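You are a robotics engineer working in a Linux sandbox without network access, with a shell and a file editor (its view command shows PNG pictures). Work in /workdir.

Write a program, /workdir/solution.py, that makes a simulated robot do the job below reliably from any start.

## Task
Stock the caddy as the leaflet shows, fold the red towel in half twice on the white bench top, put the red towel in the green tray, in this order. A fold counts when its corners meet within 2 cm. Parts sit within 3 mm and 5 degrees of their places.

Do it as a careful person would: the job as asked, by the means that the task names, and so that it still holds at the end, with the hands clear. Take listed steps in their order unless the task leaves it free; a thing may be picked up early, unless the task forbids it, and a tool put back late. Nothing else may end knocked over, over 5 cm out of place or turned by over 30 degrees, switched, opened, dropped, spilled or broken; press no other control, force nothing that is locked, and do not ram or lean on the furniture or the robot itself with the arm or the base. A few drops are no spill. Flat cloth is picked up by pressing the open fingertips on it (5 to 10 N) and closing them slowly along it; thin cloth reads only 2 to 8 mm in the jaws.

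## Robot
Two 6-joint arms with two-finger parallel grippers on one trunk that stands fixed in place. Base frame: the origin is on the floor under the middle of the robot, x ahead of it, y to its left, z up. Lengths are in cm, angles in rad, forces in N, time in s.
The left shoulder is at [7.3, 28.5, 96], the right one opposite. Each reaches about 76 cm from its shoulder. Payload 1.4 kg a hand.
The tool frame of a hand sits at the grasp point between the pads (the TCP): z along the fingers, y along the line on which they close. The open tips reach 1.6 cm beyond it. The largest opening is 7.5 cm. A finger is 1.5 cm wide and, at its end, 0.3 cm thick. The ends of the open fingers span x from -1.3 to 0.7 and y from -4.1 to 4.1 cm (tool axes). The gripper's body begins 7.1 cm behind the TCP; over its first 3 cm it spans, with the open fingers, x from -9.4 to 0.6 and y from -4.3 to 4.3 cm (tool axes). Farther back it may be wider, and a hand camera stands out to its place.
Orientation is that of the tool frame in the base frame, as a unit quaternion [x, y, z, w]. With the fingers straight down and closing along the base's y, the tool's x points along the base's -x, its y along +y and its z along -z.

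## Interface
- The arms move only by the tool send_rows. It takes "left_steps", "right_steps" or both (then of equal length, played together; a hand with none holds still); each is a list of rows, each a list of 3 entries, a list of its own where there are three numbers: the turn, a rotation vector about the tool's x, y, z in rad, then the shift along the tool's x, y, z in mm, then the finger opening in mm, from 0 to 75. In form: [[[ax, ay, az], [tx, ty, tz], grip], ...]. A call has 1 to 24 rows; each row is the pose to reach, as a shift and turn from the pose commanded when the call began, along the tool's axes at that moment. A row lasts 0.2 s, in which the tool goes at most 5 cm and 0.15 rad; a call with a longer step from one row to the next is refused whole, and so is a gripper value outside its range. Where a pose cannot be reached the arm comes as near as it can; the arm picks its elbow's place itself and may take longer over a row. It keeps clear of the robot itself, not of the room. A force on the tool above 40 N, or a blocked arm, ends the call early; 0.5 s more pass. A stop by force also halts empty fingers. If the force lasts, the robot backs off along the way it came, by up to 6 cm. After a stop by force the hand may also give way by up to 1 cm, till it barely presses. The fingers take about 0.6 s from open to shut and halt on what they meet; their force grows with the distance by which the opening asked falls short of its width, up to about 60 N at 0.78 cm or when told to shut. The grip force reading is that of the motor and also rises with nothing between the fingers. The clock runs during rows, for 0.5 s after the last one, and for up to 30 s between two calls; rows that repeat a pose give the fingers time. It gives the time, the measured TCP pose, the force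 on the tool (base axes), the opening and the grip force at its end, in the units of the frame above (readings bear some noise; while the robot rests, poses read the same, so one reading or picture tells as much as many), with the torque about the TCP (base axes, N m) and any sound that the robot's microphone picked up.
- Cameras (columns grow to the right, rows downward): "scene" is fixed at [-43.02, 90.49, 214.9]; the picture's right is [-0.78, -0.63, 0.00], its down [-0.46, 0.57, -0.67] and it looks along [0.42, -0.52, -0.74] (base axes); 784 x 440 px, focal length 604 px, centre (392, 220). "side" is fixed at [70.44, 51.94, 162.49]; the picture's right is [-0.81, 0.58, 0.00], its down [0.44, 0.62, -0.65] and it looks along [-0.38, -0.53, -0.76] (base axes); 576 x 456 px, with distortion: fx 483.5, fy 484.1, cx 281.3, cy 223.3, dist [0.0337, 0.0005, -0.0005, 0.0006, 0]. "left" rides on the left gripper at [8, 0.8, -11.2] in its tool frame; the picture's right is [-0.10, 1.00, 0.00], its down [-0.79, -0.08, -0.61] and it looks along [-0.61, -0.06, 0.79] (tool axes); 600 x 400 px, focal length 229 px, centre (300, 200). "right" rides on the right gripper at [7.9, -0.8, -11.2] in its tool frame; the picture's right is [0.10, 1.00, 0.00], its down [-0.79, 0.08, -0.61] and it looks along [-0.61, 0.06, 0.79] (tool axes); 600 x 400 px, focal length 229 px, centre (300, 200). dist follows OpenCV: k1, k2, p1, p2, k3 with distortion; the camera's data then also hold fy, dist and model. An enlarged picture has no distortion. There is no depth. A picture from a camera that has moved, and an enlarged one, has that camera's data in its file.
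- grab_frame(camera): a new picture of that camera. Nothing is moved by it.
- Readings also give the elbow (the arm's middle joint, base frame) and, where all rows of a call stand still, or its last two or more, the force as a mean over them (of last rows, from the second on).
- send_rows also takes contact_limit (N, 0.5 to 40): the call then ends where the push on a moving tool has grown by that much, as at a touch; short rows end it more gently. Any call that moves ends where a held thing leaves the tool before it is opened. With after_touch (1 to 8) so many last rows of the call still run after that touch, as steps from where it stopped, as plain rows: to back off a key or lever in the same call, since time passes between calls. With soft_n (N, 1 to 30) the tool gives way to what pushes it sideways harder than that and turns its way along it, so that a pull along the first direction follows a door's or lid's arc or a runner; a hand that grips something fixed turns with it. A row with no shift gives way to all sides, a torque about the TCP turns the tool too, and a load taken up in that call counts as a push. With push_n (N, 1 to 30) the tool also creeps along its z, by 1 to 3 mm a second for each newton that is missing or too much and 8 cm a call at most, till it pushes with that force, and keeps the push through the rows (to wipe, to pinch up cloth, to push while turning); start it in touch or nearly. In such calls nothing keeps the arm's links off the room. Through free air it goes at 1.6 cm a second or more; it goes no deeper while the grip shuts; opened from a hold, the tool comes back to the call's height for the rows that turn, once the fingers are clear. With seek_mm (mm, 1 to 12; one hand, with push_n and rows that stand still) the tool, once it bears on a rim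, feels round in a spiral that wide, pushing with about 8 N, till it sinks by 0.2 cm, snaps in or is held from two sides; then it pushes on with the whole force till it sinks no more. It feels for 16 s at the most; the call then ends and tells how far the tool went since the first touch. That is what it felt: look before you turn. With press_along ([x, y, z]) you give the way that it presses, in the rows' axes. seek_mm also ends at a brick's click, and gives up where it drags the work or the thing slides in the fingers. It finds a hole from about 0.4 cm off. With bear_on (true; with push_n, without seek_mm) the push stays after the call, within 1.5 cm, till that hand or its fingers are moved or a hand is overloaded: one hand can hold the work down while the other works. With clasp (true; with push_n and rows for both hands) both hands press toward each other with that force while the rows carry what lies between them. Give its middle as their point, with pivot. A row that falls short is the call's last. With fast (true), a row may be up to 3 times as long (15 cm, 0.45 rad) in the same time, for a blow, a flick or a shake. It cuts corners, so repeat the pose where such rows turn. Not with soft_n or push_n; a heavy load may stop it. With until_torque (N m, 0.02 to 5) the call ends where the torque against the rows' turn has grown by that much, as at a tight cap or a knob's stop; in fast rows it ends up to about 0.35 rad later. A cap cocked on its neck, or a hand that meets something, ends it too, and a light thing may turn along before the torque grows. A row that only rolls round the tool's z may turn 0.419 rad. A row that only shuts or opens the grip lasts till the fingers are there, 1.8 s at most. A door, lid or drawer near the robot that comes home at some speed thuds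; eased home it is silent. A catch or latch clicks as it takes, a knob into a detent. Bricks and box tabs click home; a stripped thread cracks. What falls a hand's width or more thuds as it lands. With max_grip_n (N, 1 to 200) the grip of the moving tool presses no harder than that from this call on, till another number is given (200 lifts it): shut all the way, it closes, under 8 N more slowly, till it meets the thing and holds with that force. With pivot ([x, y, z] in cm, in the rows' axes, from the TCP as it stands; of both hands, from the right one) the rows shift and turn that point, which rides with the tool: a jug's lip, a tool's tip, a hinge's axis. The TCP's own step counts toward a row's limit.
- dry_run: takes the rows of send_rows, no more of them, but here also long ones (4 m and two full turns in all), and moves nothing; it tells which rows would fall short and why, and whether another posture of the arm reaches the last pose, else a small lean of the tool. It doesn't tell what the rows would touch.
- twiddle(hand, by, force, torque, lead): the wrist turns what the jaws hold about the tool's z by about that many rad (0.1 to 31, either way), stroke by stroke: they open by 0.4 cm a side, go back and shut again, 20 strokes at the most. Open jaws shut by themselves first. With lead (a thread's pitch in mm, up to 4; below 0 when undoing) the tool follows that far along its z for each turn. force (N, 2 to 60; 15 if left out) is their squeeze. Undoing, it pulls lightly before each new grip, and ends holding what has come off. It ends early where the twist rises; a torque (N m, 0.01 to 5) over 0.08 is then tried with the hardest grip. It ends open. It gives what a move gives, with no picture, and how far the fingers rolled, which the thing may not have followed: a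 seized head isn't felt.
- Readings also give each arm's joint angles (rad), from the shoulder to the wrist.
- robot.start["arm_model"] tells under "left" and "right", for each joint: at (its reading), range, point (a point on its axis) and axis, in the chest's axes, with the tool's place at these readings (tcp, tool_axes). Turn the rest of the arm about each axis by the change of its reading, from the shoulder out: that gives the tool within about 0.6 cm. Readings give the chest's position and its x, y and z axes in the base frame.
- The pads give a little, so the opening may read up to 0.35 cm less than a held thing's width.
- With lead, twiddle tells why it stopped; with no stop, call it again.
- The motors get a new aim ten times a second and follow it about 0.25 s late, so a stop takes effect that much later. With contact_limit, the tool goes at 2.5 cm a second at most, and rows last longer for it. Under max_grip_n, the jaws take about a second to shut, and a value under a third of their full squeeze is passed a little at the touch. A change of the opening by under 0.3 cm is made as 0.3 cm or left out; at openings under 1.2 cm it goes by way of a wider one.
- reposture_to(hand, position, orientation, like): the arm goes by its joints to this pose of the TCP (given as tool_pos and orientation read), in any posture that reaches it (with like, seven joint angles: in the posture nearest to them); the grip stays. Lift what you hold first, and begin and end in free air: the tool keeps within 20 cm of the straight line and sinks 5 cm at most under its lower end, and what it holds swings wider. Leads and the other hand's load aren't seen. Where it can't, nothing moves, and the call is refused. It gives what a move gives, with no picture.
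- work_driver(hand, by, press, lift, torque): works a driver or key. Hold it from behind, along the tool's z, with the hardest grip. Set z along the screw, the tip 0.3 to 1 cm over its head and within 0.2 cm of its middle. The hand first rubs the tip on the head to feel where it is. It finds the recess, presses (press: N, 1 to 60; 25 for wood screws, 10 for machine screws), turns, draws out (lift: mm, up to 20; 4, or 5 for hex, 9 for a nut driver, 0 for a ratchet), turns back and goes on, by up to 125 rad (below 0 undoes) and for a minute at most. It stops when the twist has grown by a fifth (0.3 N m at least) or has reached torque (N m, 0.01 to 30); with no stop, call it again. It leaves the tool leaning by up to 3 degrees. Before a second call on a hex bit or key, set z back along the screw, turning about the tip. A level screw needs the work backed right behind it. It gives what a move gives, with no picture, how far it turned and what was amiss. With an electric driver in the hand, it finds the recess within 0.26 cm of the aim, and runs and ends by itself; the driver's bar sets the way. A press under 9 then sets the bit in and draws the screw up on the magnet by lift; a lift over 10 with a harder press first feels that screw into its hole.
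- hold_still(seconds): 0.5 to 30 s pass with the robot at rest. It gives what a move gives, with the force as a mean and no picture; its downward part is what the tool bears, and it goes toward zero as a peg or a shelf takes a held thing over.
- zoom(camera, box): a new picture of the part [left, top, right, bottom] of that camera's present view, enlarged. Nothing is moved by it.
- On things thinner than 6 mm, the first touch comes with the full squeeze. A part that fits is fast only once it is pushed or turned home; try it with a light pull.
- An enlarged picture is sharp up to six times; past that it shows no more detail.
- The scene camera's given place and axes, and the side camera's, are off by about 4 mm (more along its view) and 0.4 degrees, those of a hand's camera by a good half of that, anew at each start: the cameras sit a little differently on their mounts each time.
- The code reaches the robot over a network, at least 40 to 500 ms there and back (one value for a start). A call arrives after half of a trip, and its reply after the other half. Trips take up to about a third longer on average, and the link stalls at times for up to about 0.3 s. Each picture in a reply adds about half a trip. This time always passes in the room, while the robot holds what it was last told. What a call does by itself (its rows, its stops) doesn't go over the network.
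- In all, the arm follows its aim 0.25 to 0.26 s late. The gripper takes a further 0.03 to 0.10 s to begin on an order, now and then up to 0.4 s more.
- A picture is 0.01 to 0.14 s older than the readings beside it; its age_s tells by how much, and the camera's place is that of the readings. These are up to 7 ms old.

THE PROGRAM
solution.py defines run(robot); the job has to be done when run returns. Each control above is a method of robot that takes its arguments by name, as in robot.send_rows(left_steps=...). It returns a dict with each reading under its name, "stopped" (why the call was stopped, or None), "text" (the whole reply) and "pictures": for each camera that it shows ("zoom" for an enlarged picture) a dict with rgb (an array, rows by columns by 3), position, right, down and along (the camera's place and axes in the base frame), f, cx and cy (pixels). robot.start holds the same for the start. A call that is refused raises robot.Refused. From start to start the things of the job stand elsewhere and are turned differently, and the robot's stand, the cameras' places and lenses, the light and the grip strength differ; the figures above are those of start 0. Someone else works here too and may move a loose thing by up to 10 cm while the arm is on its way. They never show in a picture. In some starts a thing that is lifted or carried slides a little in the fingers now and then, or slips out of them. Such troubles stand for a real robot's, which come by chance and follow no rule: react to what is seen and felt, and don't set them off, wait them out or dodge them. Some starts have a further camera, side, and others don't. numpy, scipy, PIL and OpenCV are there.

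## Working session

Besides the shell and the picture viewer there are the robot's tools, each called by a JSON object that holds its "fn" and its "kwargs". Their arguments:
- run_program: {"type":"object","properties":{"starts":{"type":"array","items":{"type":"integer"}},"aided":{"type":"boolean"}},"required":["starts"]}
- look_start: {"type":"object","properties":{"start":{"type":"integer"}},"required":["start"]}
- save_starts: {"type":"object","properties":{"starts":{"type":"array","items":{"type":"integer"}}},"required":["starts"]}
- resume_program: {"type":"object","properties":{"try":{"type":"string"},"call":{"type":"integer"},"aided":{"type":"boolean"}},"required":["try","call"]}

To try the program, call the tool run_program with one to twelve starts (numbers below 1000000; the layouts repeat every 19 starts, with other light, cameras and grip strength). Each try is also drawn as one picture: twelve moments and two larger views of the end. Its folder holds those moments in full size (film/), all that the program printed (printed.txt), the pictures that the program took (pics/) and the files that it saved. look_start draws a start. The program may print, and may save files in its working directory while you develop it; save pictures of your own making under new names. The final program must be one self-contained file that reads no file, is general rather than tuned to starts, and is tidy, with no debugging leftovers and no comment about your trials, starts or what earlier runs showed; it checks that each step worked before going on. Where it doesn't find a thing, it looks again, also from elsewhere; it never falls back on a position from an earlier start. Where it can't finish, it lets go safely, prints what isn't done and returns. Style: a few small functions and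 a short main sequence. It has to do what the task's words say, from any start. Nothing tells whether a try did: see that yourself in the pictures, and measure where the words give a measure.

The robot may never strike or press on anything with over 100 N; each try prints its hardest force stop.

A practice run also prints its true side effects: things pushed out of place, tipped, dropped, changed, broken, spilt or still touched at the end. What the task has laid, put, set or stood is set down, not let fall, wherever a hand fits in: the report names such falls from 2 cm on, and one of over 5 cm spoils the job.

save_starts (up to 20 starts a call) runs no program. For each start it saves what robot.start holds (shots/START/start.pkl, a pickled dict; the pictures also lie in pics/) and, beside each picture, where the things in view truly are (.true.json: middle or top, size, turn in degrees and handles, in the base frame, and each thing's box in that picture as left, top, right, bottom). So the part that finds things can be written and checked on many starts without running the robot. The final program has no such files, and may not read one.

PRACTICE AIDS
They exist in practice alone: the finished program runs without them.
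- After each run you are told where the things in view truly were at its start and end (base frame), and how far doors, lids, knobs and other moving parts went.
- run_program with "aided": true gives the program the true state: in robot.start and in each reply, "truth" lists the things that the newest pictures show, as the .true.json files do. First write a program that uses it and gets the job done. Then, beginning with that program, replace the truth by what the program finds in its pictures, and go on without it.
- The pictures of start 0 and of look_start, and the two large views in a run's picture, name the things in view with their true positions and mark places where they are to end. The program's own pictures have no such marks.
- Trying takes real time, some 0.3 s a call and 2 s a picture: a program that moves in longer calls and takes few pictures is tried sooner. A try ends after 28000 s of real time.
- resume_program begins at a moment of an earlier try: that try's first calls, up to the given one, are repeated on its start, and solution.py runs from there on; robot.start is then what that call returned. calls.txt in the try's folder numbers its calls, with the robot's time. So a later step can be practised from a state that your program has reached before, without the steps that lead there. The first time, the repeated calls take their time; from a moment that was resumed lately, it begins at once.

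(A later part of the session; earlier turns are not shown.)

```bash
cd /workdir; ls; wc -l src/*; cat dev/build.sh; cat src/a_geometry.py src/b_vision.py
```

```text
__pycache__
dev
pics
runs
shots
solution.py
src
start0
v
  159 src/a_geometry.py
  214 src/b_vision.py
  179 src/c_rig.py
  178 src/d_items.py
  114 src/e_survey.py
   54 src/f_plan.py
  234 src/g_stock.py
  107 src/h_patch.py
  123 src/i_cloth.py
  183 src/j_towel.py
 1545 total
#!/bin/bash
# build.sh [extra dev files...]
cd /workdir; cat src/[a-y]_*.py "$@" > solution.py; python3 -m py_compile solution.py && wc -l solution.py
"""Stock the caddy as the leaflet shows, fold the red towel twice and lay it in the green tray.

Lengths are in cm, in the base frame. A pose is a 4x4 matrix.
"""
import cv2
import numpy as np
from numpy.linalg import inv, norm
from scipy import ndimage, optimize
from scipy.spatial.transform import Rotation

BENCH = 74.0
UP = np.array([0.0, 0.0, 1.0])
SIDE = {"left": 1, "right": -1}


class Failed(Exception):
    """A step could not be done."""


# ---------------------------------------------------------------- geometry

def pose(place=(0, 0, 0), turn=(0, 0, 0)):
    """A pose from a place and a rotation vector or matrix."""
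    T = np.eye(4)
    T[:3, 3] = place
    T[:3, :3] = turn if np.ndim(turn) == 2 else cv2.Rodrigues(np.array(turn, float))[0]
    return T


def twist(T):
    """The rotation vector and the shift of a pose."""
    return np.r_[Rotation.from_matrix(T[:3, :3]).as_rotvec(), T[:3, 3]]


def nudged(T, step):
    return T @ pose(step[3:], step[:3])


def shifted(T, by):
    return pose(by) @ T


def turned(T, turn, pivot):
    """The pose turned about a point by a rotation vector in base axes."""
    return pose(pivot, turn) @ shifted(T, np.negative(pivot))


def raised(T, z):
    return shifted(T, UP * (z - T[2, 3]))


def angle_between(A, B):
    return np.degrees(norm(twist(inv(A) @ B)[:3]))


def apart(A, B, lever=12):
    """How far two poses are from each other, a turn counting as the way that the end of a lever goes."""
    return norm(twist(inv(A) @ B) * np.repeat([lever, 1], 3))


def apply(T, points):
    return np.asarray(points, float) @ T[:3, :3].T + T[:3, 3]


def unit(v):
    return v / (norm(v, axis=-1, keepdims=True) + 1e-9)


def heading(v):
    return np.degrees(np.arctan2(v[1], v[0]))


def ray(angle):
    return np.stack([np.cos(np.radians(angle)), np.sin(np.radians(angle))], -1)


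def standing(xy, yaw=0.0, z=BENCH):
    return pose([xy[0], xy[1], z], UP * np.radians(yaw))


def tool(place, yaw=0.0, tilt=0.0, lean=0.0):
    """A tool pose: fingers down, camera looking along yaw, tips swung forward by tilt and sideways by lean."""
    R = Rotation.from_euler("ZYX", [yaw, -tilt, lean], degrees=True).as_matrix()
    return pose(place, R @ np.diag([-1.0, 1.0, -1.0]))


def grid(*axes):
    return np.stack(np.meshgrid(*axes, indexing="ij"), -1)


# ---------------------------------------------------------------- arm model

SHOULDER, UPPER, FORE, WRIST, TCP = 2.0, 26.4, (24.5, 6.0), 7.4, (4.4, 0.0, 16.63)
JOINT_LOW = np.array([-2.5, -1.45, 0.6, -1.48, 0.15, -1.97])
JOINT_HIGH = np.array([2.5, 2.0, 2.8, 1.48, 3.0, 1.97])
FOOT = {hand: pose((6, 30 * side, 96)) for hand, side in SIDE.items()}


def forward(q):
    """The tool's pose from the arm's foot, for joints swing, shoulder, elbow, pitch, side and roll."""
    T = pose(turn=(0, 0, q[0])) @ pose((SHOULDER, 0, 0), (0, q[1], 0))
    T = T @ pose((0, 0, UPPER), (0, q[2] - np.pi / 2, 0)) @ pose((FORE[0], 0, FORE[1]), (0, q[3], 0))
    T = T @ pose((WRIST, 0, 0), (0, 0, q[4] - np.pi / 2)) @ pose(turn=(0, np.pi / 2, 0))
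    return T @ pose(turn=(0, 0, q[5])) @ pose(TCP)


def inverse(T):
    """The joints for a tool pose from the arm's foot; beyond its reach the elbow is straight."""
    x, z = T[:3, 0], T[:3, 2]
    wrist = apply(T, np.negative(TCP))
    swing = np.arctan2(wrist[1], wrist[0])
    out = np.array([np.cos(swing), np.sin(swing), 0])
    pitch = np.arctan2(-z[2], z @ out)
    side = np.arcsin(np.clip(z[1] * out[0] - z[0] * out[1], -1, 1))
    far = np.hypot(*wrist[:2]) - SHOULDER - WRIST * np.cos(pitch)
    high = wrist[2] + WRIST * np.sin(pitch)
    fore = np.hypot(*FORE)
    bend = np.arccos(np.clip((far ** 2 + high ** 2 - UPPER ** 2 - fore ** 2) / (2 * UPPER * fore), -1, 1))
    shoulder = np.arctan2(far, high) - np.arctan2(fore * np.sin(bend), UPPER + fore * np.cos(bend))
    elbow = bend + np.arctan2(FORE[1], FORE[0])
    under = -np.sin(pitch) * out - np.cos(pitch) * UP
    roll = np.arctan2(np.linalg.det([x, z, under]), x @ under)
    return np.array([swing, shoulder, elbow, pitch - shoulder - elbow + np.pi / 2, np.pi / 2 + side, roll])


def joints(hand, T):
    return inverse(inv(FOOT[hand]) @ T)


def reachable(hand, T, slack=0.0):
    q = joints(hand, T)
    return bool((q > JOINT_LOW - slack).all() and (q < JOINT_HIGH + slack).all())


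def within_reach(hand, T, most=70, pivot=None, slacks=(0.0, 0.08)):
    """The pose with the fingers swung away from the arm's foot, or toward it, just far enough to reach it."""
    axis = np.cross(unit((T[:3, 3] - FOOT[hand][:3, 3]) * [1, 1, 0]), UP)
    for slack in slacks:
        for angle in np.radians(sorted(np.arange(-(most // 3) * 1.5, most + 1, 1.5), key=abs)):
            swung = turned(T, angle * axis, T[:3, 3] if pivot is None else pivot)
            if reachable(hand, swung, slack):
                return swung
    raise Failed(f"{T[:3, 3].round()} is out of the {hand} hand's reach")


def finger_points(opening, side):
    z = np.arange(1.6, -6.3, -0.65)
    front = np.interp(-z, [-1.6, 3.1, 4.9], [-0.7, -4.6, -9.2])
    thick = np.interp(-z, [-1.6, 6.2], [0.35, 2.9])
    return np.array([(x, side * (opening / 2 + t), at) for at, f, full in zip(z, front, thick)
                     for x in np.linspace(f, 0.6, int(2.6 - f / 1.2)) for t in (0, full)])


def hand_points(hand, opening):
    """Points over the fingers, the palm and the camera, in the tool's frame."""
    palm = grid(np.linspace(-9.4, 0.6, 9), np.linspace(-4.3, 4.3, 9), [-6.2, -9.5]).reshape(-1, 3)
    camera = grid([6.3, 8, 9.7], np.array([-1.4, 0, 1.4]) + 0.8 * SIDE[hand], [-9.5, -11.2, -12.9]).reshape(-1, 3)
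    stalk = grid(np.arange(1, 7), [0], [-11.5]).reshape(-1, 3)
    return np.concatenate([finger_points(opening, -1), finger_points(opening, 1), palm, camera, stalk])


# ---------------------------------------------------------------- pictures

# Colours as (red over green, blue over yellow), in logarithms against the bench top, with their spread.
COLOURS = {"horn": (1.05, -0.65, 0.2), "lotion": (0.62, -1.1, 0.16), "spray": (0.3, 0.55, 0.2),
           "teal": (-0.7, 0.45, 0.17), "grey": (-0.09, 0.2, 0.09), "pink": (0.48, 0.04, 0.12),
           "green": (-0.55, -0.08, 0.18), "blue": (-0.4, 0.7, 0.17), "yellow": (0.17, -1.15, 0.16),
           "towel": (0.55, -0.25, 0.22), "tray": (-0.45, -0.08, 0.18)}


def camera_pose(picture):
    axes = np.stack([picture["right"], picture["down"], picture["along"]], 1)
    return pose(picture["position"], Rotation.from_matrix(axes).as_matrix())


class View:
    """A picture with its camera's pose."""

    def __init__(self, camera, picture, T, white):
        self.camera, self.rgb = camera, picture["rgb"].astype(np.float32)
        self.read, self.T, self.f = camera_pose(picture), T, picture["f"]
        self.centre = np.array([picture["cx"], picture["cy"]])
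        self.size = np.array(self.rgb.shape[1::-1])
        self.white = self.bench_colour() if white is None else white
        r, g, b = np.log((cv2.GaussianBlur(self.rgb, (0, 0), 0.7) + 15) / (self.white + 15)).transpose(2, 0, 1).astype(np.float32)
        self.hue, self.light = np.dstack([r - g, b - (r + g) / 2]), (r + g + b) / 3
        self.tones = np.dstack([self.hue, self.light])
        self.maps, self.free = {}, np.ones(self.light.shape, np.uint8)

    def bench_colour(self):
        uv = self.project(grid(np.arange(36, 70), np.arange(-55, 56), [BENCH])[:, :, 0])
        seen = self.sample(self.rgb, uv).reshape(-1, 3)
        pale = seen[(seen.min(1) > 0.6 * seen.max(1)) & (seen.mean(1) > 70)]
        return np.median(pale if len(pale) > 20 else self.rgb.reshape(-1, 3), 0)

    def project(self, points):
        p = apply(inv(self.T), points)
        return self.centre + self.f * p[..., :2] / np.maximum(p[..., 2:], 0.5)

    def rays(self, uv):
        d = (np.asarray(uv) - self.centre) / self.f
        return np.concatenate([d, np.ones_like(d[..., :1])], -1) @ self.T[:3, :3].T

    def on_level(self, uv, z):
        d = self.rays(uv)
        return self.T[:3, 3] + d * (z - self.T[2, 3]) / np.minimum(d[..., 2:], -0.01)

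    def inside(self, uv, margin=2):
        return ((uv > margin) & (uv < self.size - margin)).all(-1)

    def hide(self, points):
        """Mark the part of the picture that a convex thing covers."""
        cv2.fillConvexPoly(self.free, cv2.convexHull(np.clip(self.project(points), -2e4, 2e4).astype(np.int32)), 0)

    def hide_hand(self, from_camera, opening):
        palm = grid([-9.4, 1.2], [-4.6, 4.6], [-6.0, -13.0]).reshape(-1, 3)
        for part in (finger_points(opening, -1), finger_points(opening, 1), palm):
            self.hide(apply(self.T @ from_camera, part))

    def clear(self, uv):
        u, v = np.moveaxis(np.clip(uv, 0, self.size - 1).astype(int), -1, 0)
        return self.inside(uv) & (self.free[v, u] > 0)

    @staticmethod
    def sample(image, uv):
        return cv2.remap(image, np.clip(uv - 0.5, -9e3, 9e3).astype(np.float32), None, cv2.INTER_LINEAR)

    def like(self, colour):
        """For each pixel, how much it looks like the colour, from 0 to 1."""
        if colour == "pale" and colour not in self.maps:
            self.maps[colour] = np.clip(2.2 - norm(self.hue, axis=2) / 0.2, 0, 1) * np.clip(self.light * 4 + 3, 0, 1)
        if colour not in self.maps:
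            *hue, spread = COLOURS[colour]
            u = unit(np.array(hue))
            along, across = self.hue @ u / norm(hue), self.hue @ [-u[1], u[0]]
            alike = np.clip((along - 0.3) / 0.4, 0, 1) * np.exp(-0.5 * (across / spread) ** 2)
            if colour == "grey":
                alike *= np.clip(3.2 - along, 0, 1) * np.clip((self.light + 1.15) / 0.2, 0, 1)
            self.maps[colour] = alike.astype(np.float32)
        return self.maps[colour]


def find_edges(view, colour, uv, normal, reach):
    """Along each normal, the distance in pixels to where the colour ends, and how plain that edge is."""
    steps = np.arange(-np.ceil(reach) - 4, np.ceil(reach) + 4.1, 0.5)
    line = uv[:, None] + normal[:, None] * steps[:, None]
    aside = normal[:, None, ::-1] * [1, -1]
    rgb = sum(view.sample(view.rgb, line + k * aside) for k in (-1, 0, 1)) / (3 * view.white.mean())
    sharp = norm(ndimage.gaussian_filter1d(rgb, 1.6, 1, order=1), axis=2)
    if colour:
        fall = -ndimage.gaussian_filter1d(view.sample(view.like(colour), line), 4, 1, order=1)
        score = np.clip(fall * 14, 0, 1) * sharp
    else:
        score = sharp
    k = (score * np.exp(-0.5 * (steps / reach) ** 2))[:, 8:-8].argmax(1) + 8
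    rows = np.arange(len(uv))
    a, b, c = (sharp[rows, k + i] for i in (-1, 0, 1))
    fine = np.clip((a - c) / np.minimum(2 * (a - 2 * b + c), -1e-6), -1.5, 1.5)
    plain = np.clip(score[rows, k] / 0.012 - 0.3, 0, 1) * view.inside(line[:, 0]) * view.inside(line[:, -1])
    return steps[k] + fine / 2, plain


def fit_outline(view, outline, T0, prior, reach, guess=None):
    """Refine a thing's pose T0 from its edges, which lie within reach of where the guess puts them.

    outline(eye) gives (colour, points, outward normals) in the thing's frame; prior is the covariance
    of a twist in that frame. Returns the twist, its covariance and the share of the edges that fit.
    """
    x = np.zeros(6) if guess is None else twist(inv(T0) @ guess)
    known = inv(prior + 1e-10 * np.eye(6))
    scale = view.f / norm(view.T[:3, 3] - T0[:3, 3])
    blur = max(0.6, view.f / 700)
    for width in np.geomspace(max(reach * scale, 3), 2.5 * blur, 6):
        T = nudged(T0, x)
        points, found, normals, weights = [], [], [], []
        for colour, P, N in outline(apply(inv(T), view.T[:3, 3])):
            uv = view.project(apply(T, P[:, 0]))
            if not view.inside(uv).any():
                continue
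            normal = unit(view.project(apply(T, P[:, 1])) - uv)[:, ::-1] * [1, -1]
            normal *= np.sign(((view.project(apply(T, P[:, 0] + 0.02 * N)) - uv) * normal).sum(1, keepdims=True))
            off, plain = find_edges(view, colour, uv, normal, width)
            keep = view.inside(uv, 6) & view.clear(uv + 3 * normal) & view.clear(uv - 3 * normal)
            points.append(P[keep, 0])
            found.append((uv + normal * off[:, None])[keep])
            normals.append(normal[keep])
            weights.append(plain[keep])
        if sum(map(len, points)) < 10:
            return x * 0, prior, 0.0
        points, found, normals, weights = map(np.concatenate, (points, found, normals, weights))

        def miss(x):
            return ((view.project(apply(nudged(T0, x), points)) - found) * normals).sum(1)

        J = np.stack([(miss(x + d) - miss(x)) / 1e-4 for d in 1e-4 * np.eye(6)], 1)
        noise = max(blur, width / 3) ** 2 * max(1, len(points) / 40)
        for _ in range(5):
            r = miss(x)
            w = weights / (1 + (r / (0.35 * width)) ** 2) ** 2 / noise
            information = J.T @ (J * w[:, None]) + known
            x = x - np.linalg.solve(information, J.T @ (w * r) + known @ x)
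    return x, inv(information), float(np.mean(weights * (abs(miss(x)) < 2 * blur)))


# ---------------------------------------------------------------- the caddy

# Pockets in the leaflet's order: place in the caddy's frame (on its top, x toward the back row) and radius.
POCKETS = {"spray": (6.2, -7.0, 1.85), "lotion": (6.2, 0.0, 2.35), "horn": (6.2, 7.0, 2.1),
           "grey": (0.0, -5.0, None), "teal": (0.0, 5.0, None),
           "yellow": (-5.8, -8.1, 1.4), "blue": (-5.8, -2.7, 1.4), "green": (-5.8, 2.7, 1.4), "pink": (-5.8, 8.1, 1.4)}
CADDY, SLOT, RIM, POCKET_DEPTH, WOOD = (9.5, 11.0, 3.0), (1.2, 4.2), 0.4, 2.2, (0.17, -0.35)


def rim(name, out):
    """Points round a pocket, that far out from its edge, and their outward normals."""
    x, y, radius = POCKETS[name]
    if radius:
        N = np.c_[ray(np.arange(0, 360, 12)), np.zeros(30)]
        return [x, y, 0] + N * (radius + out), N
    long = [(s * (SLOT[0] + out), t, 0, s, 0, 0) for s in (-1, 1) for t in np.linspace(-3.9, 3.9, 12)]
    short = [(t, s * (SLOT[1] + out), 0, 0, s, 0) for s in (-1, 1) for t in np.linspace(-0.9, 0.9, 5)]
    both = np.array(long + short)
    return [x, y, 0] + both[:, :3], both[:, 3:]


def segments(points, along):
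    """Short pieces of an edge: each point with a second one a little farther along the edge."""
    return np.stack([points, points + 0.02 * np.asarray(along)], 1)


def rims_outline(names):
    parts = []
    for name in names:
        (inner, N), (outer, _) = rim(name, 0), rim(name, RIM)
        along = np.cross(np.r_[N, N], UP)
        parts.append((name, segments(np.r_[inner, outer], along), np.r_[-N, N]))
    return lambda eye: parts


def caddy_template(filled, yaw, cell):
    """The caddy from above, in hue and lightness, with a strip of bench round it."""
    axis = np.arange(-12.5, 12.51, cell)
    p = grid(axis, axis) @ standing((0, 0), yaw)[:2, :2]
    image = np.zeros((len(axis), len(axis), 3), np.float32)
    image[(abs(p) < CADDY[:2]).all(-1)] = (*WOOD, -0.2)
    for name, (x, y, radius) in POCKETS.items():
        out = norm(p - (x, y), axis=-1) - radius if radius else (abs(p - (x, y)) - SLOT).max(-1)
        image[out < RIM] = (*COLOURS[name][:2], -0.5)
        if name not in filled:
            image[out < 0] = (*WOOD, -0.8)
    return image


def search_caddy(view, filled, near, span, yaws):
    """The caddy's pose where it fits the picture best, and how well it does."""
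    cell = 0.25

    def detail(image):
        return cv2.GaussianBlur(image, (0, 0), 0.3 / cell) - 0.8 * cv2.GaussianBlur(image, (0, 0), 1.5 / cell)

    axis = np.arange(-span - 12.5, span + 12.51, cell)
    plane = grid(near[0] + axis, near[1] + axis, [BENCH + CADDY[2]])[:, :, 0]
    uv = view.project(plane)
    seen = detail(view.sample(view.tones, uv)) * view.clear(uv)[..., None]
    seen = (np.tanh(seen * 3) + 0.01 * np.sin(plane * 9)).astype(np.float32)
    best = -1.0, None
    for yaw in yaws:
        template = np.tanh(detail(caddy_template(filled, yaw, cell)) * 3)
        score = cv2.matchTemplate(seen, template, cv2.TM_CCOEFF_NORMED)
        i, j = np.add(np.unravel_index(score.argmax(), score.shape), len(template) // 2)
        if score.max() > best[0]:
            best = float(score.max()), standing(plane[i, j], yaw, BENCH + CADDY[2])
    return best[::-1]
```

```bash
cd /workdir; cat src/c_rig.py src/d_items.py
```

```text
# ---------------------------------------------------------------- the robot

# What the pictures have to show: each arm's joint offsets, foot and camera mount; the fixed cameras' places;
# the play that differs from one picture to the next; and the caddy's place and turn.
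SPREAD = {"left": [0.015, 0.015, 0.015, 0.04, 0.03, 0.05] + [0.008] * 3 + [0.4] * 3 + [0.004] * 3 + [0.2] * 3,
          "scene": [0.007] * 3 + [0.4, 0.4, 0.8], "play": [0.003] * 3 + [0.07] * 3, "caddy": [5.0, 5.0, 10.0]}
SPREAD.update(right=SPREAD["left"], side=SPREAD["scene"])
ENDS = np.cumsum([len(v) for v in SPREAD.values()])
PART = {name: slice(end - len(SPREAD[name]), end) for name, end in zip(SPREAD, ENDS)}


class Calibration:
    """A Kalman filter for the gap between the readings and the truth, fed with pictures of the caddy."""

    def __init__(self, mounts):
        self.mounts = mounts
        self.errors = np.zeros(ENDS[-1])
        self.doubt = np.diag(np.concatenate(list(SPREAD.values())) ** 2)

    def reset(self, part, value=0.0):
        self.errors[PART[part]] = value
        self.doubt[PART[part]] = self.doubt[:, PART[part]] = 0
        self.doubt[PART[part], PART[part]] = np.diag(np.square(SPREAD[part]))

    def true_tool(self, hand, read, errors=None):
        e = (self.errors if errors is None else errors)[PART[hand]]
        q = joints(hand, read)
        return nudged(FOOT[hand], e[6:12]) @ forward(q + e[:6]) @ inv(FOOT[hand] @ forward(q)) @ read

    def read_tool(self, hand, true):
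        read = true
        for _ in range(3):
            read = read @ inv(self.true_tool(hand, read)) @ true
        return read

    def camera(self, name, read, errors=None):
        e = self.errors if errors is None else errors
        if name in SIDE:
            read = self.true_tool(name, read @ inv(self.mounts[name]), e) @ self.mounts[name]
        return nudged(read, e[PART[name]][-6:] + e[PART["play"]])

    def caddy(self, errors=None):
        x, y, yaw = (self.errors if errors is None else errors)[PART["caddy"]]
        return standing((x, y), yaw, BENCH + CADDY[2])

    def learn(self, view, guess=None, nudge=0.0):
        """Fit the pockets' rims, which may have been nudged, and learn from it. Returns the share of edges that fit."""
        def seen(errors):
            return inv(self.camera(view.camera, view.read, errors)) @ self.caddy(errors)

        self.reset("play")
        self.doubt[PART["caddy"], PART["caddy"]] += np.diag(np.square([nudge, nudge, 3 * nudge]))
        view.T, before = self.camera(view.camera, view.read), seen(self.errors)
        H = np.stack([twist(inv(before) @ seen(self.errors + d)) / 1e-4 for d in 1e-4 * np.eye(ENDS[-1])], 1)
        prior = H @ self.doubt @ H.T
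        x, left, share = fit_outline(view, rims_outline(POCKETS), self.caddy(), prior, 0.45, guess)
        if share > 0.3:
            gain = self.doubt @ H.T @ inv(prior)
            self.errors += gain @ x
            self.doubt -= gain @ (prior - left) @ gain.T
            view.T = self.caddy() @ inv(nudged(before, x))
            self.reset("play")
        return share


class Rig(Calibration):
    """The robot, moved and read in true poses."""

    def __init__(self, robot):
        self.robot, self.now, self.lenses = robot, robot.start, robot.start["pictures"]
        super().__init__({hand: inv(self.read(hand)) @ camera_pose(self.lenses[hand]) for hand in SIDE})
        self.opening = {hand: 7.5 for hand in SIDE}
        self.whites = {}

    def read(self, hand):
        return pose(self.now[hand + "_tool_pos"], Rotation.from_quat(self.now[hand + "_orientation"]).as_matrix())

    def at(self, hand):
        return self.true_tool(hand, self.read(hand))

    def width(self, hand):
        return self.now[hand + "_width"]

    def send(self, paths, openings=None, **options):
        """Play each hand's poses, the first being where it is. Returns why it stopped, if it did.

        Rows count from the last command, so whatever the arm hangs behind that is made up for on the way.
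        """
        rows = {}
        for hand, path in paths.items():
            grips = [self.opening[hand]] * len(path) if openings is None else openings
            rows[hand + "_steps"] = [row(twist(inv(path[0]) @ T), grip) for T, grip in zip(path[1:], grips)]
            self.opening[hand] = grips[-1]
        self.now = self.robot.send_rows(**rows, **options)
        return self.now["stopped"]

    def route(self, goals, speed, by_joints):
        """Each hand's poses row by row, and for each row how many of the goals are behind it."""
        paths, passed = {hand: [self.read(hand)] for hand in goals}, [0]
        for k, targets in enumerate(zip(*goals.values())):
            legs = {hand: leg(hand, paths[hand][-1], self.read_tool(hand, T), by_joints) for hand, T in zip(goals, targets)}
            steps = np.array([twist(inv(at(t)) @ at(t + 0.1)) for at in legs.values() for t in np.arange(10) / 10])
            count = int(10 * max(norm(steps[:, :3], axis=1).max() / 0.13, norm(steps[:, 3:], axis=1).max() * 5 / speed))
            for hand, at in legs.items():
                paths[hand] += [at(t) for t in np.linspace(0, 1, count + 2)[1:]]
            passed += [k] * count + [k + 1]
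        return {hand: path[:25] for hand, path in paths.items()}, passed[:25]

    def move(self, goals, speed=18.0, by_joints=False):
        """Take the hands through their true poses together, in straight lines or joint by joint. Returns what stopped them."""
        for _ in range(20):
            paths, passed = self.route(goals, speed, by_joints)
            stopped = self.send(paths)
            misses = np.max([[apart(self.read(hand), T) for T in path] for hand, path in paths.items()], 0)
            if stopped and "left the tool" not in stopped:
                return stopped
            if not stopped and misses[-1] > 4:
                break
            goals = {hand: poses[passed[misses.argmin() if stopped else -1]:] for hand, poses in goals.items()}
            if not any(goals.values()):
                return None
        return "the way is blocked"

    def would_meet(self, goals):
        """Whether the arms would be in each other's way at these true poses."""
        steps = {hand: twist(inv(self.read(hand)) @ self.read_tool(hand, T)) for hand, T in goals.items()}
        rows = {hand + "_steps": [row(step, self.opening[hand])] for hand, step in steps.items()}
        return "other arm" in self.robot.dry_run(**rows)["text"]

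    def grip(self, hands, openings, **options):
        return self.send({hand: [np.eye(4)] * (len(openings) + 1) for hand in hands}, openings, **options)

    def picture(self, camera, points):
        lens = self.lenses[camera]
        size = np.array(lens["rgb"].shape[1::-1])
        if points is None and camera in SIDE:
            return self.robot.grab_frame(camera=camera)["pictures"][camera]
        box = [0, 0, *(size - 1)]
        if points is not None:
            read = self.read(camera) @ self.mounts[camera] if camera in SIDE else camera_pose(lens)
            p = apply(inv(self.camera(camera, read)), points).reshape(-1, 3)
            uv = np.clip([lens["cx"], lens["cy"]] + lens["f"] * p[:, :2] / np.maximum(p[:, 2:], 0.5), 0, size)
            half = size / 2 * np.clip((np.ptp(uv, axis=0) / size).max() * 1.1, 0.2, 0.99)
            middle = np.clip((uv.min(0) + uv.max(0)) / 2, half + 0.5, size - half - 0.5)
            box = [*(middle - half), *(middle + half)]
        return self.robot.zoom(camera=camera, box=[float(v) for v in box])["pictures"]["zoom"]

    def look(self, camera, points=None):
        """A picture from a camera that is at rest, enlarged round the points if any are given."""
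        if camera in SIDE and joints(camera, self.read(camera))[2] < 0.9:
            self.now = self.robot.hold_still(seconds=2)
        for _ in range(4):
            picture = self.picture(camera, points)
            if camera not in SIDE or apart(self.read(camera) @ self.mounts[camera], camera_pose(picture), 25) < 0.2:
                break
            self.now = self.robot.hold_still(seconds=1)
        return self.view(camera, picture)

    def view(self, camera, picture):
        view = View(camera, picture, self.camera(camera, camera_pose(picture)), self.whites.get(camera))
        self.whites[camera] = view.white
        if camera in SIDE:
            view.hide_hand(inv(self.mounts[camera]), self.width(camera))
        return view


def row(step, opening):
    return [step[:3].tolist(), (10 * step[3:]).tolist(), 10 * float(opening)]


def leg(hand, start, end, by_joints):
    """The way from one pose to another, as a function of its share done."""
    if not by_joints:
        step = twist(inv(start) @ end)
        return lambda t: nudged(start, t * step)
    a, b = joints(hand, start), joints(hand, end)
    return lambda t: FOOT[hand] @ forward(a + t * (b - a))


# ---------------------------------------------------------------- the things to stock

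# Round things as cylinders from the label up, each (radius, bottom, top, coloured, rounding of the top edge).
# A wax block as half its thickness, half its length and its height.
ZINC = [(1.3, 1.35, 3.5, True, 0), (1.27, 4.7, 7.1, True, 0.2)]
STACKS = {"spray": [(1.75, 1.95, 7.4, True, 0), (1.085, 8.74, 10.9, False, 0.24)],
          "lotion": [(2.25, 2.44, 8.6, True, 0), (1.28, 10.22, 12.0, False, 0.24)],
          "horn": [(2.0, 1.74, 6.3, True, 0), (0.76, 7.6, 9.1, False, 0), (1.78, 12.48, 12.5, True, 0.02)],
          "yellow": ZINC, "blue": ZINC, "green": ZINC, "pink": ZINC}
WAX, WAX_BAND, WAX_ROUND = (1.11, 4.1, 5.5), 2.37, 0.42
GRIP_HEIGHT = {"spray": 6.6, "lotion": 7.7, "horn": 6.1, "grey": 4.9, "teal": 4.9,
               "yellow": 6.0, "blue": 6.0, "green": 6.0, "pink": 6.0}


def thickness(name):
    return 2 * (STACKS[name][0][0] if name in STACKS else WAX[0])


def height(name):
    return STACKS[name][-1][2] if name in STACKS else WAX[2]


def gap(points, T, half, radius, top):
    """How far points are from an upright box with rounded edges."""
    p = apply(inv(T), points)
    flat = abs(p[..., :2]) - half
    both = np.stack([norm(np.maximum(flat, 0), axis=-1) + np.minimum(flat.max(-1), 0) - radius, p[..., 2] - top], -1)
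    return norm(np.maximum(both, 0), axis=-1) + np.minimum(both.max(-1), 0)


def solids(name, T):
    if name in STACKS:
        return [(T, (0, 0), radius, min(top + 0.9, height(name))) for radius, _, top, *_ in STACKS[name]]
    return [(T, WAX[:2], 0, WAX[2])]


def round_outline(name, eye):
    """The edges of a round thing that are seen from a place in its frame."""
    parts = []
    for radius, bottom, top, coloured, rounding in STACKS[name]:
        colour, flank = name if coloured else None, np.degrees(np.arccos(min(radius / norm(eye[:2]), 1)))
        levels = np.linspace(bottom, top - rounding, 8 if parts else 16)
        N = np.repeat(np.c_[ray(heading(eye) + np.array([-flank, flank])), [0, 0]], len(levels), 0)
        sides = colour, segments(radius * N + np.tile(levels, 2)[:, None] * UP, UP), N
        N = np.c_[ray(heading(eye) + np.linspace(-0.85, 0.85, 20) * flank), np.zeros(20)]
        hem = None if parts else name, segments(radius * N + bottom * UP, np.cross(N, UP)), np.tile(-UP, (20, 1))
        parts += [hem] if top - bottom < 1 else [sides] if parts and coloured else [sides, hem]
    N = np.c_[ray(heading(eye) + np.linspace(110, 250, 20)), np.zeros(20)]
    core = (radius - rounding) * N + (top - rounding) * UP
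    return parts + [(colour, *rounded_edge(core, np.cross(N, UP), N + UP, rounding, eye))]


def rounded_edge(core, along, outward, rounding, eye):
    """The outline of an edge that is rounded about a line of points, and its normals."""
    N = unit(np.cross(along, core - eye))
    N *= np.sign((N * outward).sum(-1, keepdims=True))
    return segments(core + rounding * N, along), N


def wax_outline(name, eye):
    """The same for a wax block: its outline, and the borders of its band on the faces in sight."""
    axes, centre = np.eye(3), UP * WAX[2] / 2
    half = np.array(WAX) - centre
    faces = [(k, s) for k in range(3) for s in (-1, 1)]
    seen = [(k, s) for k, s in faces if s * (eye - centre)[k] > half[k] - WAX_ROUND]
    parts = []
    for k, s in seen:
        for j, t in [(j, t) for j, t in faces if j != k and (j, t) not in seen]:
            i, outward = 3 - j - k, s * axes[k] + t * axes[j]
            run = np.linspace(-1, 1, int(5 * half[i]) + 2) * (half[i] - WAX_ROUND)
            core = centre + (half - WAX_ROUND) * outward + run[:, None] * axes[i]
            P, N = rounded_edge(core, axes[i], outward, WAX_ROUND, eye)
            banded = abs(core[:, 1]) < WAX_BAND
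            parts += [(colour, P[which], N[which]) for colour, which in ((name, banded), (None, ~banded)) if which.any()]
        for t in (-1, 1) if k != 1 and s * (eye - centre)[k] > half[k] + 2 else ():
            run = np.linspace(-1, 1, 10)[:, None] * (half[2 - k] - WAX_ROUND) * axes[2 - k]
            border = centre + s * half * axes[k] + t * WAX_BAND * axes[1] + run
            parts.append((name, segments(border, axes[2 - k]), np.tile(t * axes[1], (10, 1))))
    return parts


def item_outline(name, T=np.eye(4)):
    """The outline of a thing that has the pose T in the frame to be fitted."""
    def outline(eye):
        parts = (round_outline if name in STACKS else wax_outline)(name, apply(inv(T), eye))
        return [(colour, apply(T, P), N @ T[:3, :3].T) for colour, P, N in parts]
    return outline


def hull(name, T, margin=0.0, bottom=0.0):
    """Points round a thing, from some height up."""
    if name not in STACKS:
        x, y = np.add(WAX[:2], margin)
        return apply(T, grid([-x, x], [-y, y], [bottom, WAX[2] + margin]).reshape(-1, 3))
    rings = [(STACKS[name][0][0], bottom)] + [(radius, min(top + 0.9, height(name))) for radius, _, top, *_ in STACKS[name]]
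    return apply(T, [(*(radius + margin) * d, z) for radius, z in rings for d in ray(np.arange(0, 360, 20))])


def round_evidence(view, name, feet, yaw):
    """How much a round thing seems to stand at each place, and how much of it is in sight there."""
    radius, bottom, top, *_ = STACKS[name][0]
    top = height(name) if STACKS[name] is ZINC else top
    toward = unit((view.T[:3, 3] - feet) * [1, 1, 0])
    aside = np.cross(UP, toward)

    def look(spots):
        uv = view.project(np.stack([feet + a * toward + b * aside + z * UP for a, b, z in spots], 1))
        return view.sample(view.like(name), uv).mean(1), view.clear(uv).mean(1)

    levels = np.linspace(bottom + 0.5, top - 0.3, 5)
    inner, seen = look([(a * radius, b * radius, z) for a, b in ((1, 0), (0.5, 0.7), (0.5, -0.7)) for z in levels])
    flanks, _ = look([(0, b * (radius + 0.7), z) for b in (-1, 1) for z in levels])
    ends, _ = look([(radius + 0.5, 0, 0), (-STACKS[name][-1][0] - 0.5, 0, height(name) + 0.5)])
    return inner - 0.8 * flanks - 0.4 * ends, seen


def wax_evidence(view, name, feet, yaw):
    """The same for a wax block: a coloured band between two pale ends."""
    R = standing((0, 0), yaw)[:3, :3]
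    face = np.sign((view.T[:3, 3] - feet) @ R[:, 0])[:, None] * R[:, 0]

    def look(image, ys):
        spots = [feet + face * x + y * R[:, 1] + z * UP for y in ys for x, z in ((-0.5, 5.5), (0.5, 5.5), (1.1, 4.7))]
        uv = view.project(np.stack(spots, 1))
        return view.sample(image, uv).mean(1), view.clear(uv).mean(1)

    band, seen = look(view.like(name), (-1.6, 0, 1.6))
    dark, _ = look(view.light, (-1.6, 0, 1.6))
    pale = np.minimum(*[look(view.like("pale"), (s * 2.9, s * 3.5))[0] for s in (-1, 1)])
    light = np.minimum(*[look(view.light, (s * 2.9, s * 3.5))[0] for s in (-1, 1)])
    return np.sqrt(band) * pale * np.clip((light - dark) / 0.45, 0, 1), seen


def candidates(views, name, places, count):
    """The poses among the places, well apart, at which the views show most of a thing's colours."""
    feet = np.c_[places, np.full(len(places), BENCH)]
    middle = feet + UP * 5
    feet = feet[sum(view.sample(view.like(name), view.project(middle[:, None]))[:, 0] for view in views) > 0.15]
    if not len(feet):
        return []
    yaws, scores = [0] if name in STACKS else range(0, 180, 10), []
    for yaw in yaws:
        found = np.array([(round_evidence if name in STACKS else wax_evidence)(view, name, feet, yaw) for view in views])
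        weight = np.clip(found[:, 1] * 2.5 - 1.5, 0, 1)
        scores.append((found[:, 0] * weight).sum(0) / (weight.sum(0) + 0.5))
    scores, poses = np.array(scores), []
    while len(poses) < count and scores.max() > 0.1:
        k, i = np.unravel_index(scores.argmax(), scores.shape)
        poses.append(standing(feet[i], yaws[k]))
        scores[:, norm(feet - feet[i], axis=1) < 1.6] = 0
    return poses


def fit_standing(view, name, T):
    """Fit a thing that stands near a pose. Returns its pose and the share of its edges that fit."""
    spread = [0.006, 0.006, 0 if name in STACKS else 0.15, 1.0, 1.0, 0.15]
    x, _, share = fit_outline(view, item_outline(name), T, np.diag(np.square(spread)), 0.7)
    F = nudged(T, x)
    middle = apply(F, UP * GRIP_HEIGHT[name])
    return standing(middle, heading(F[:, 0])), share


def in_sight(view, name, T):
    return view.clear(view.project(hull(name, T))).mean() > 0.75


def search_item(views, name, places, count=3):
    """The pose among the places at which a thing's edges fit the views best, and how well they do."""
    best = 0.0, None
    for T in candidates(views, name, places, count):
        fits = [fit_standing(view, name, T) for view in views if in_sight(view, name, T)]
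        for F, _ in fits:
            alike = [(G, share) for G, share in fits if norm(G[:2, 3] - F[:2, 3]) < 0.8]
            score = sum(share for _, share in alike) / (0.5 + 0.5 * len(fits))
            best = max(best, (score, max(alike, key=lambda fit: fit[1])[0]), key=lambda option: option[0])
    return best[::-1]
```

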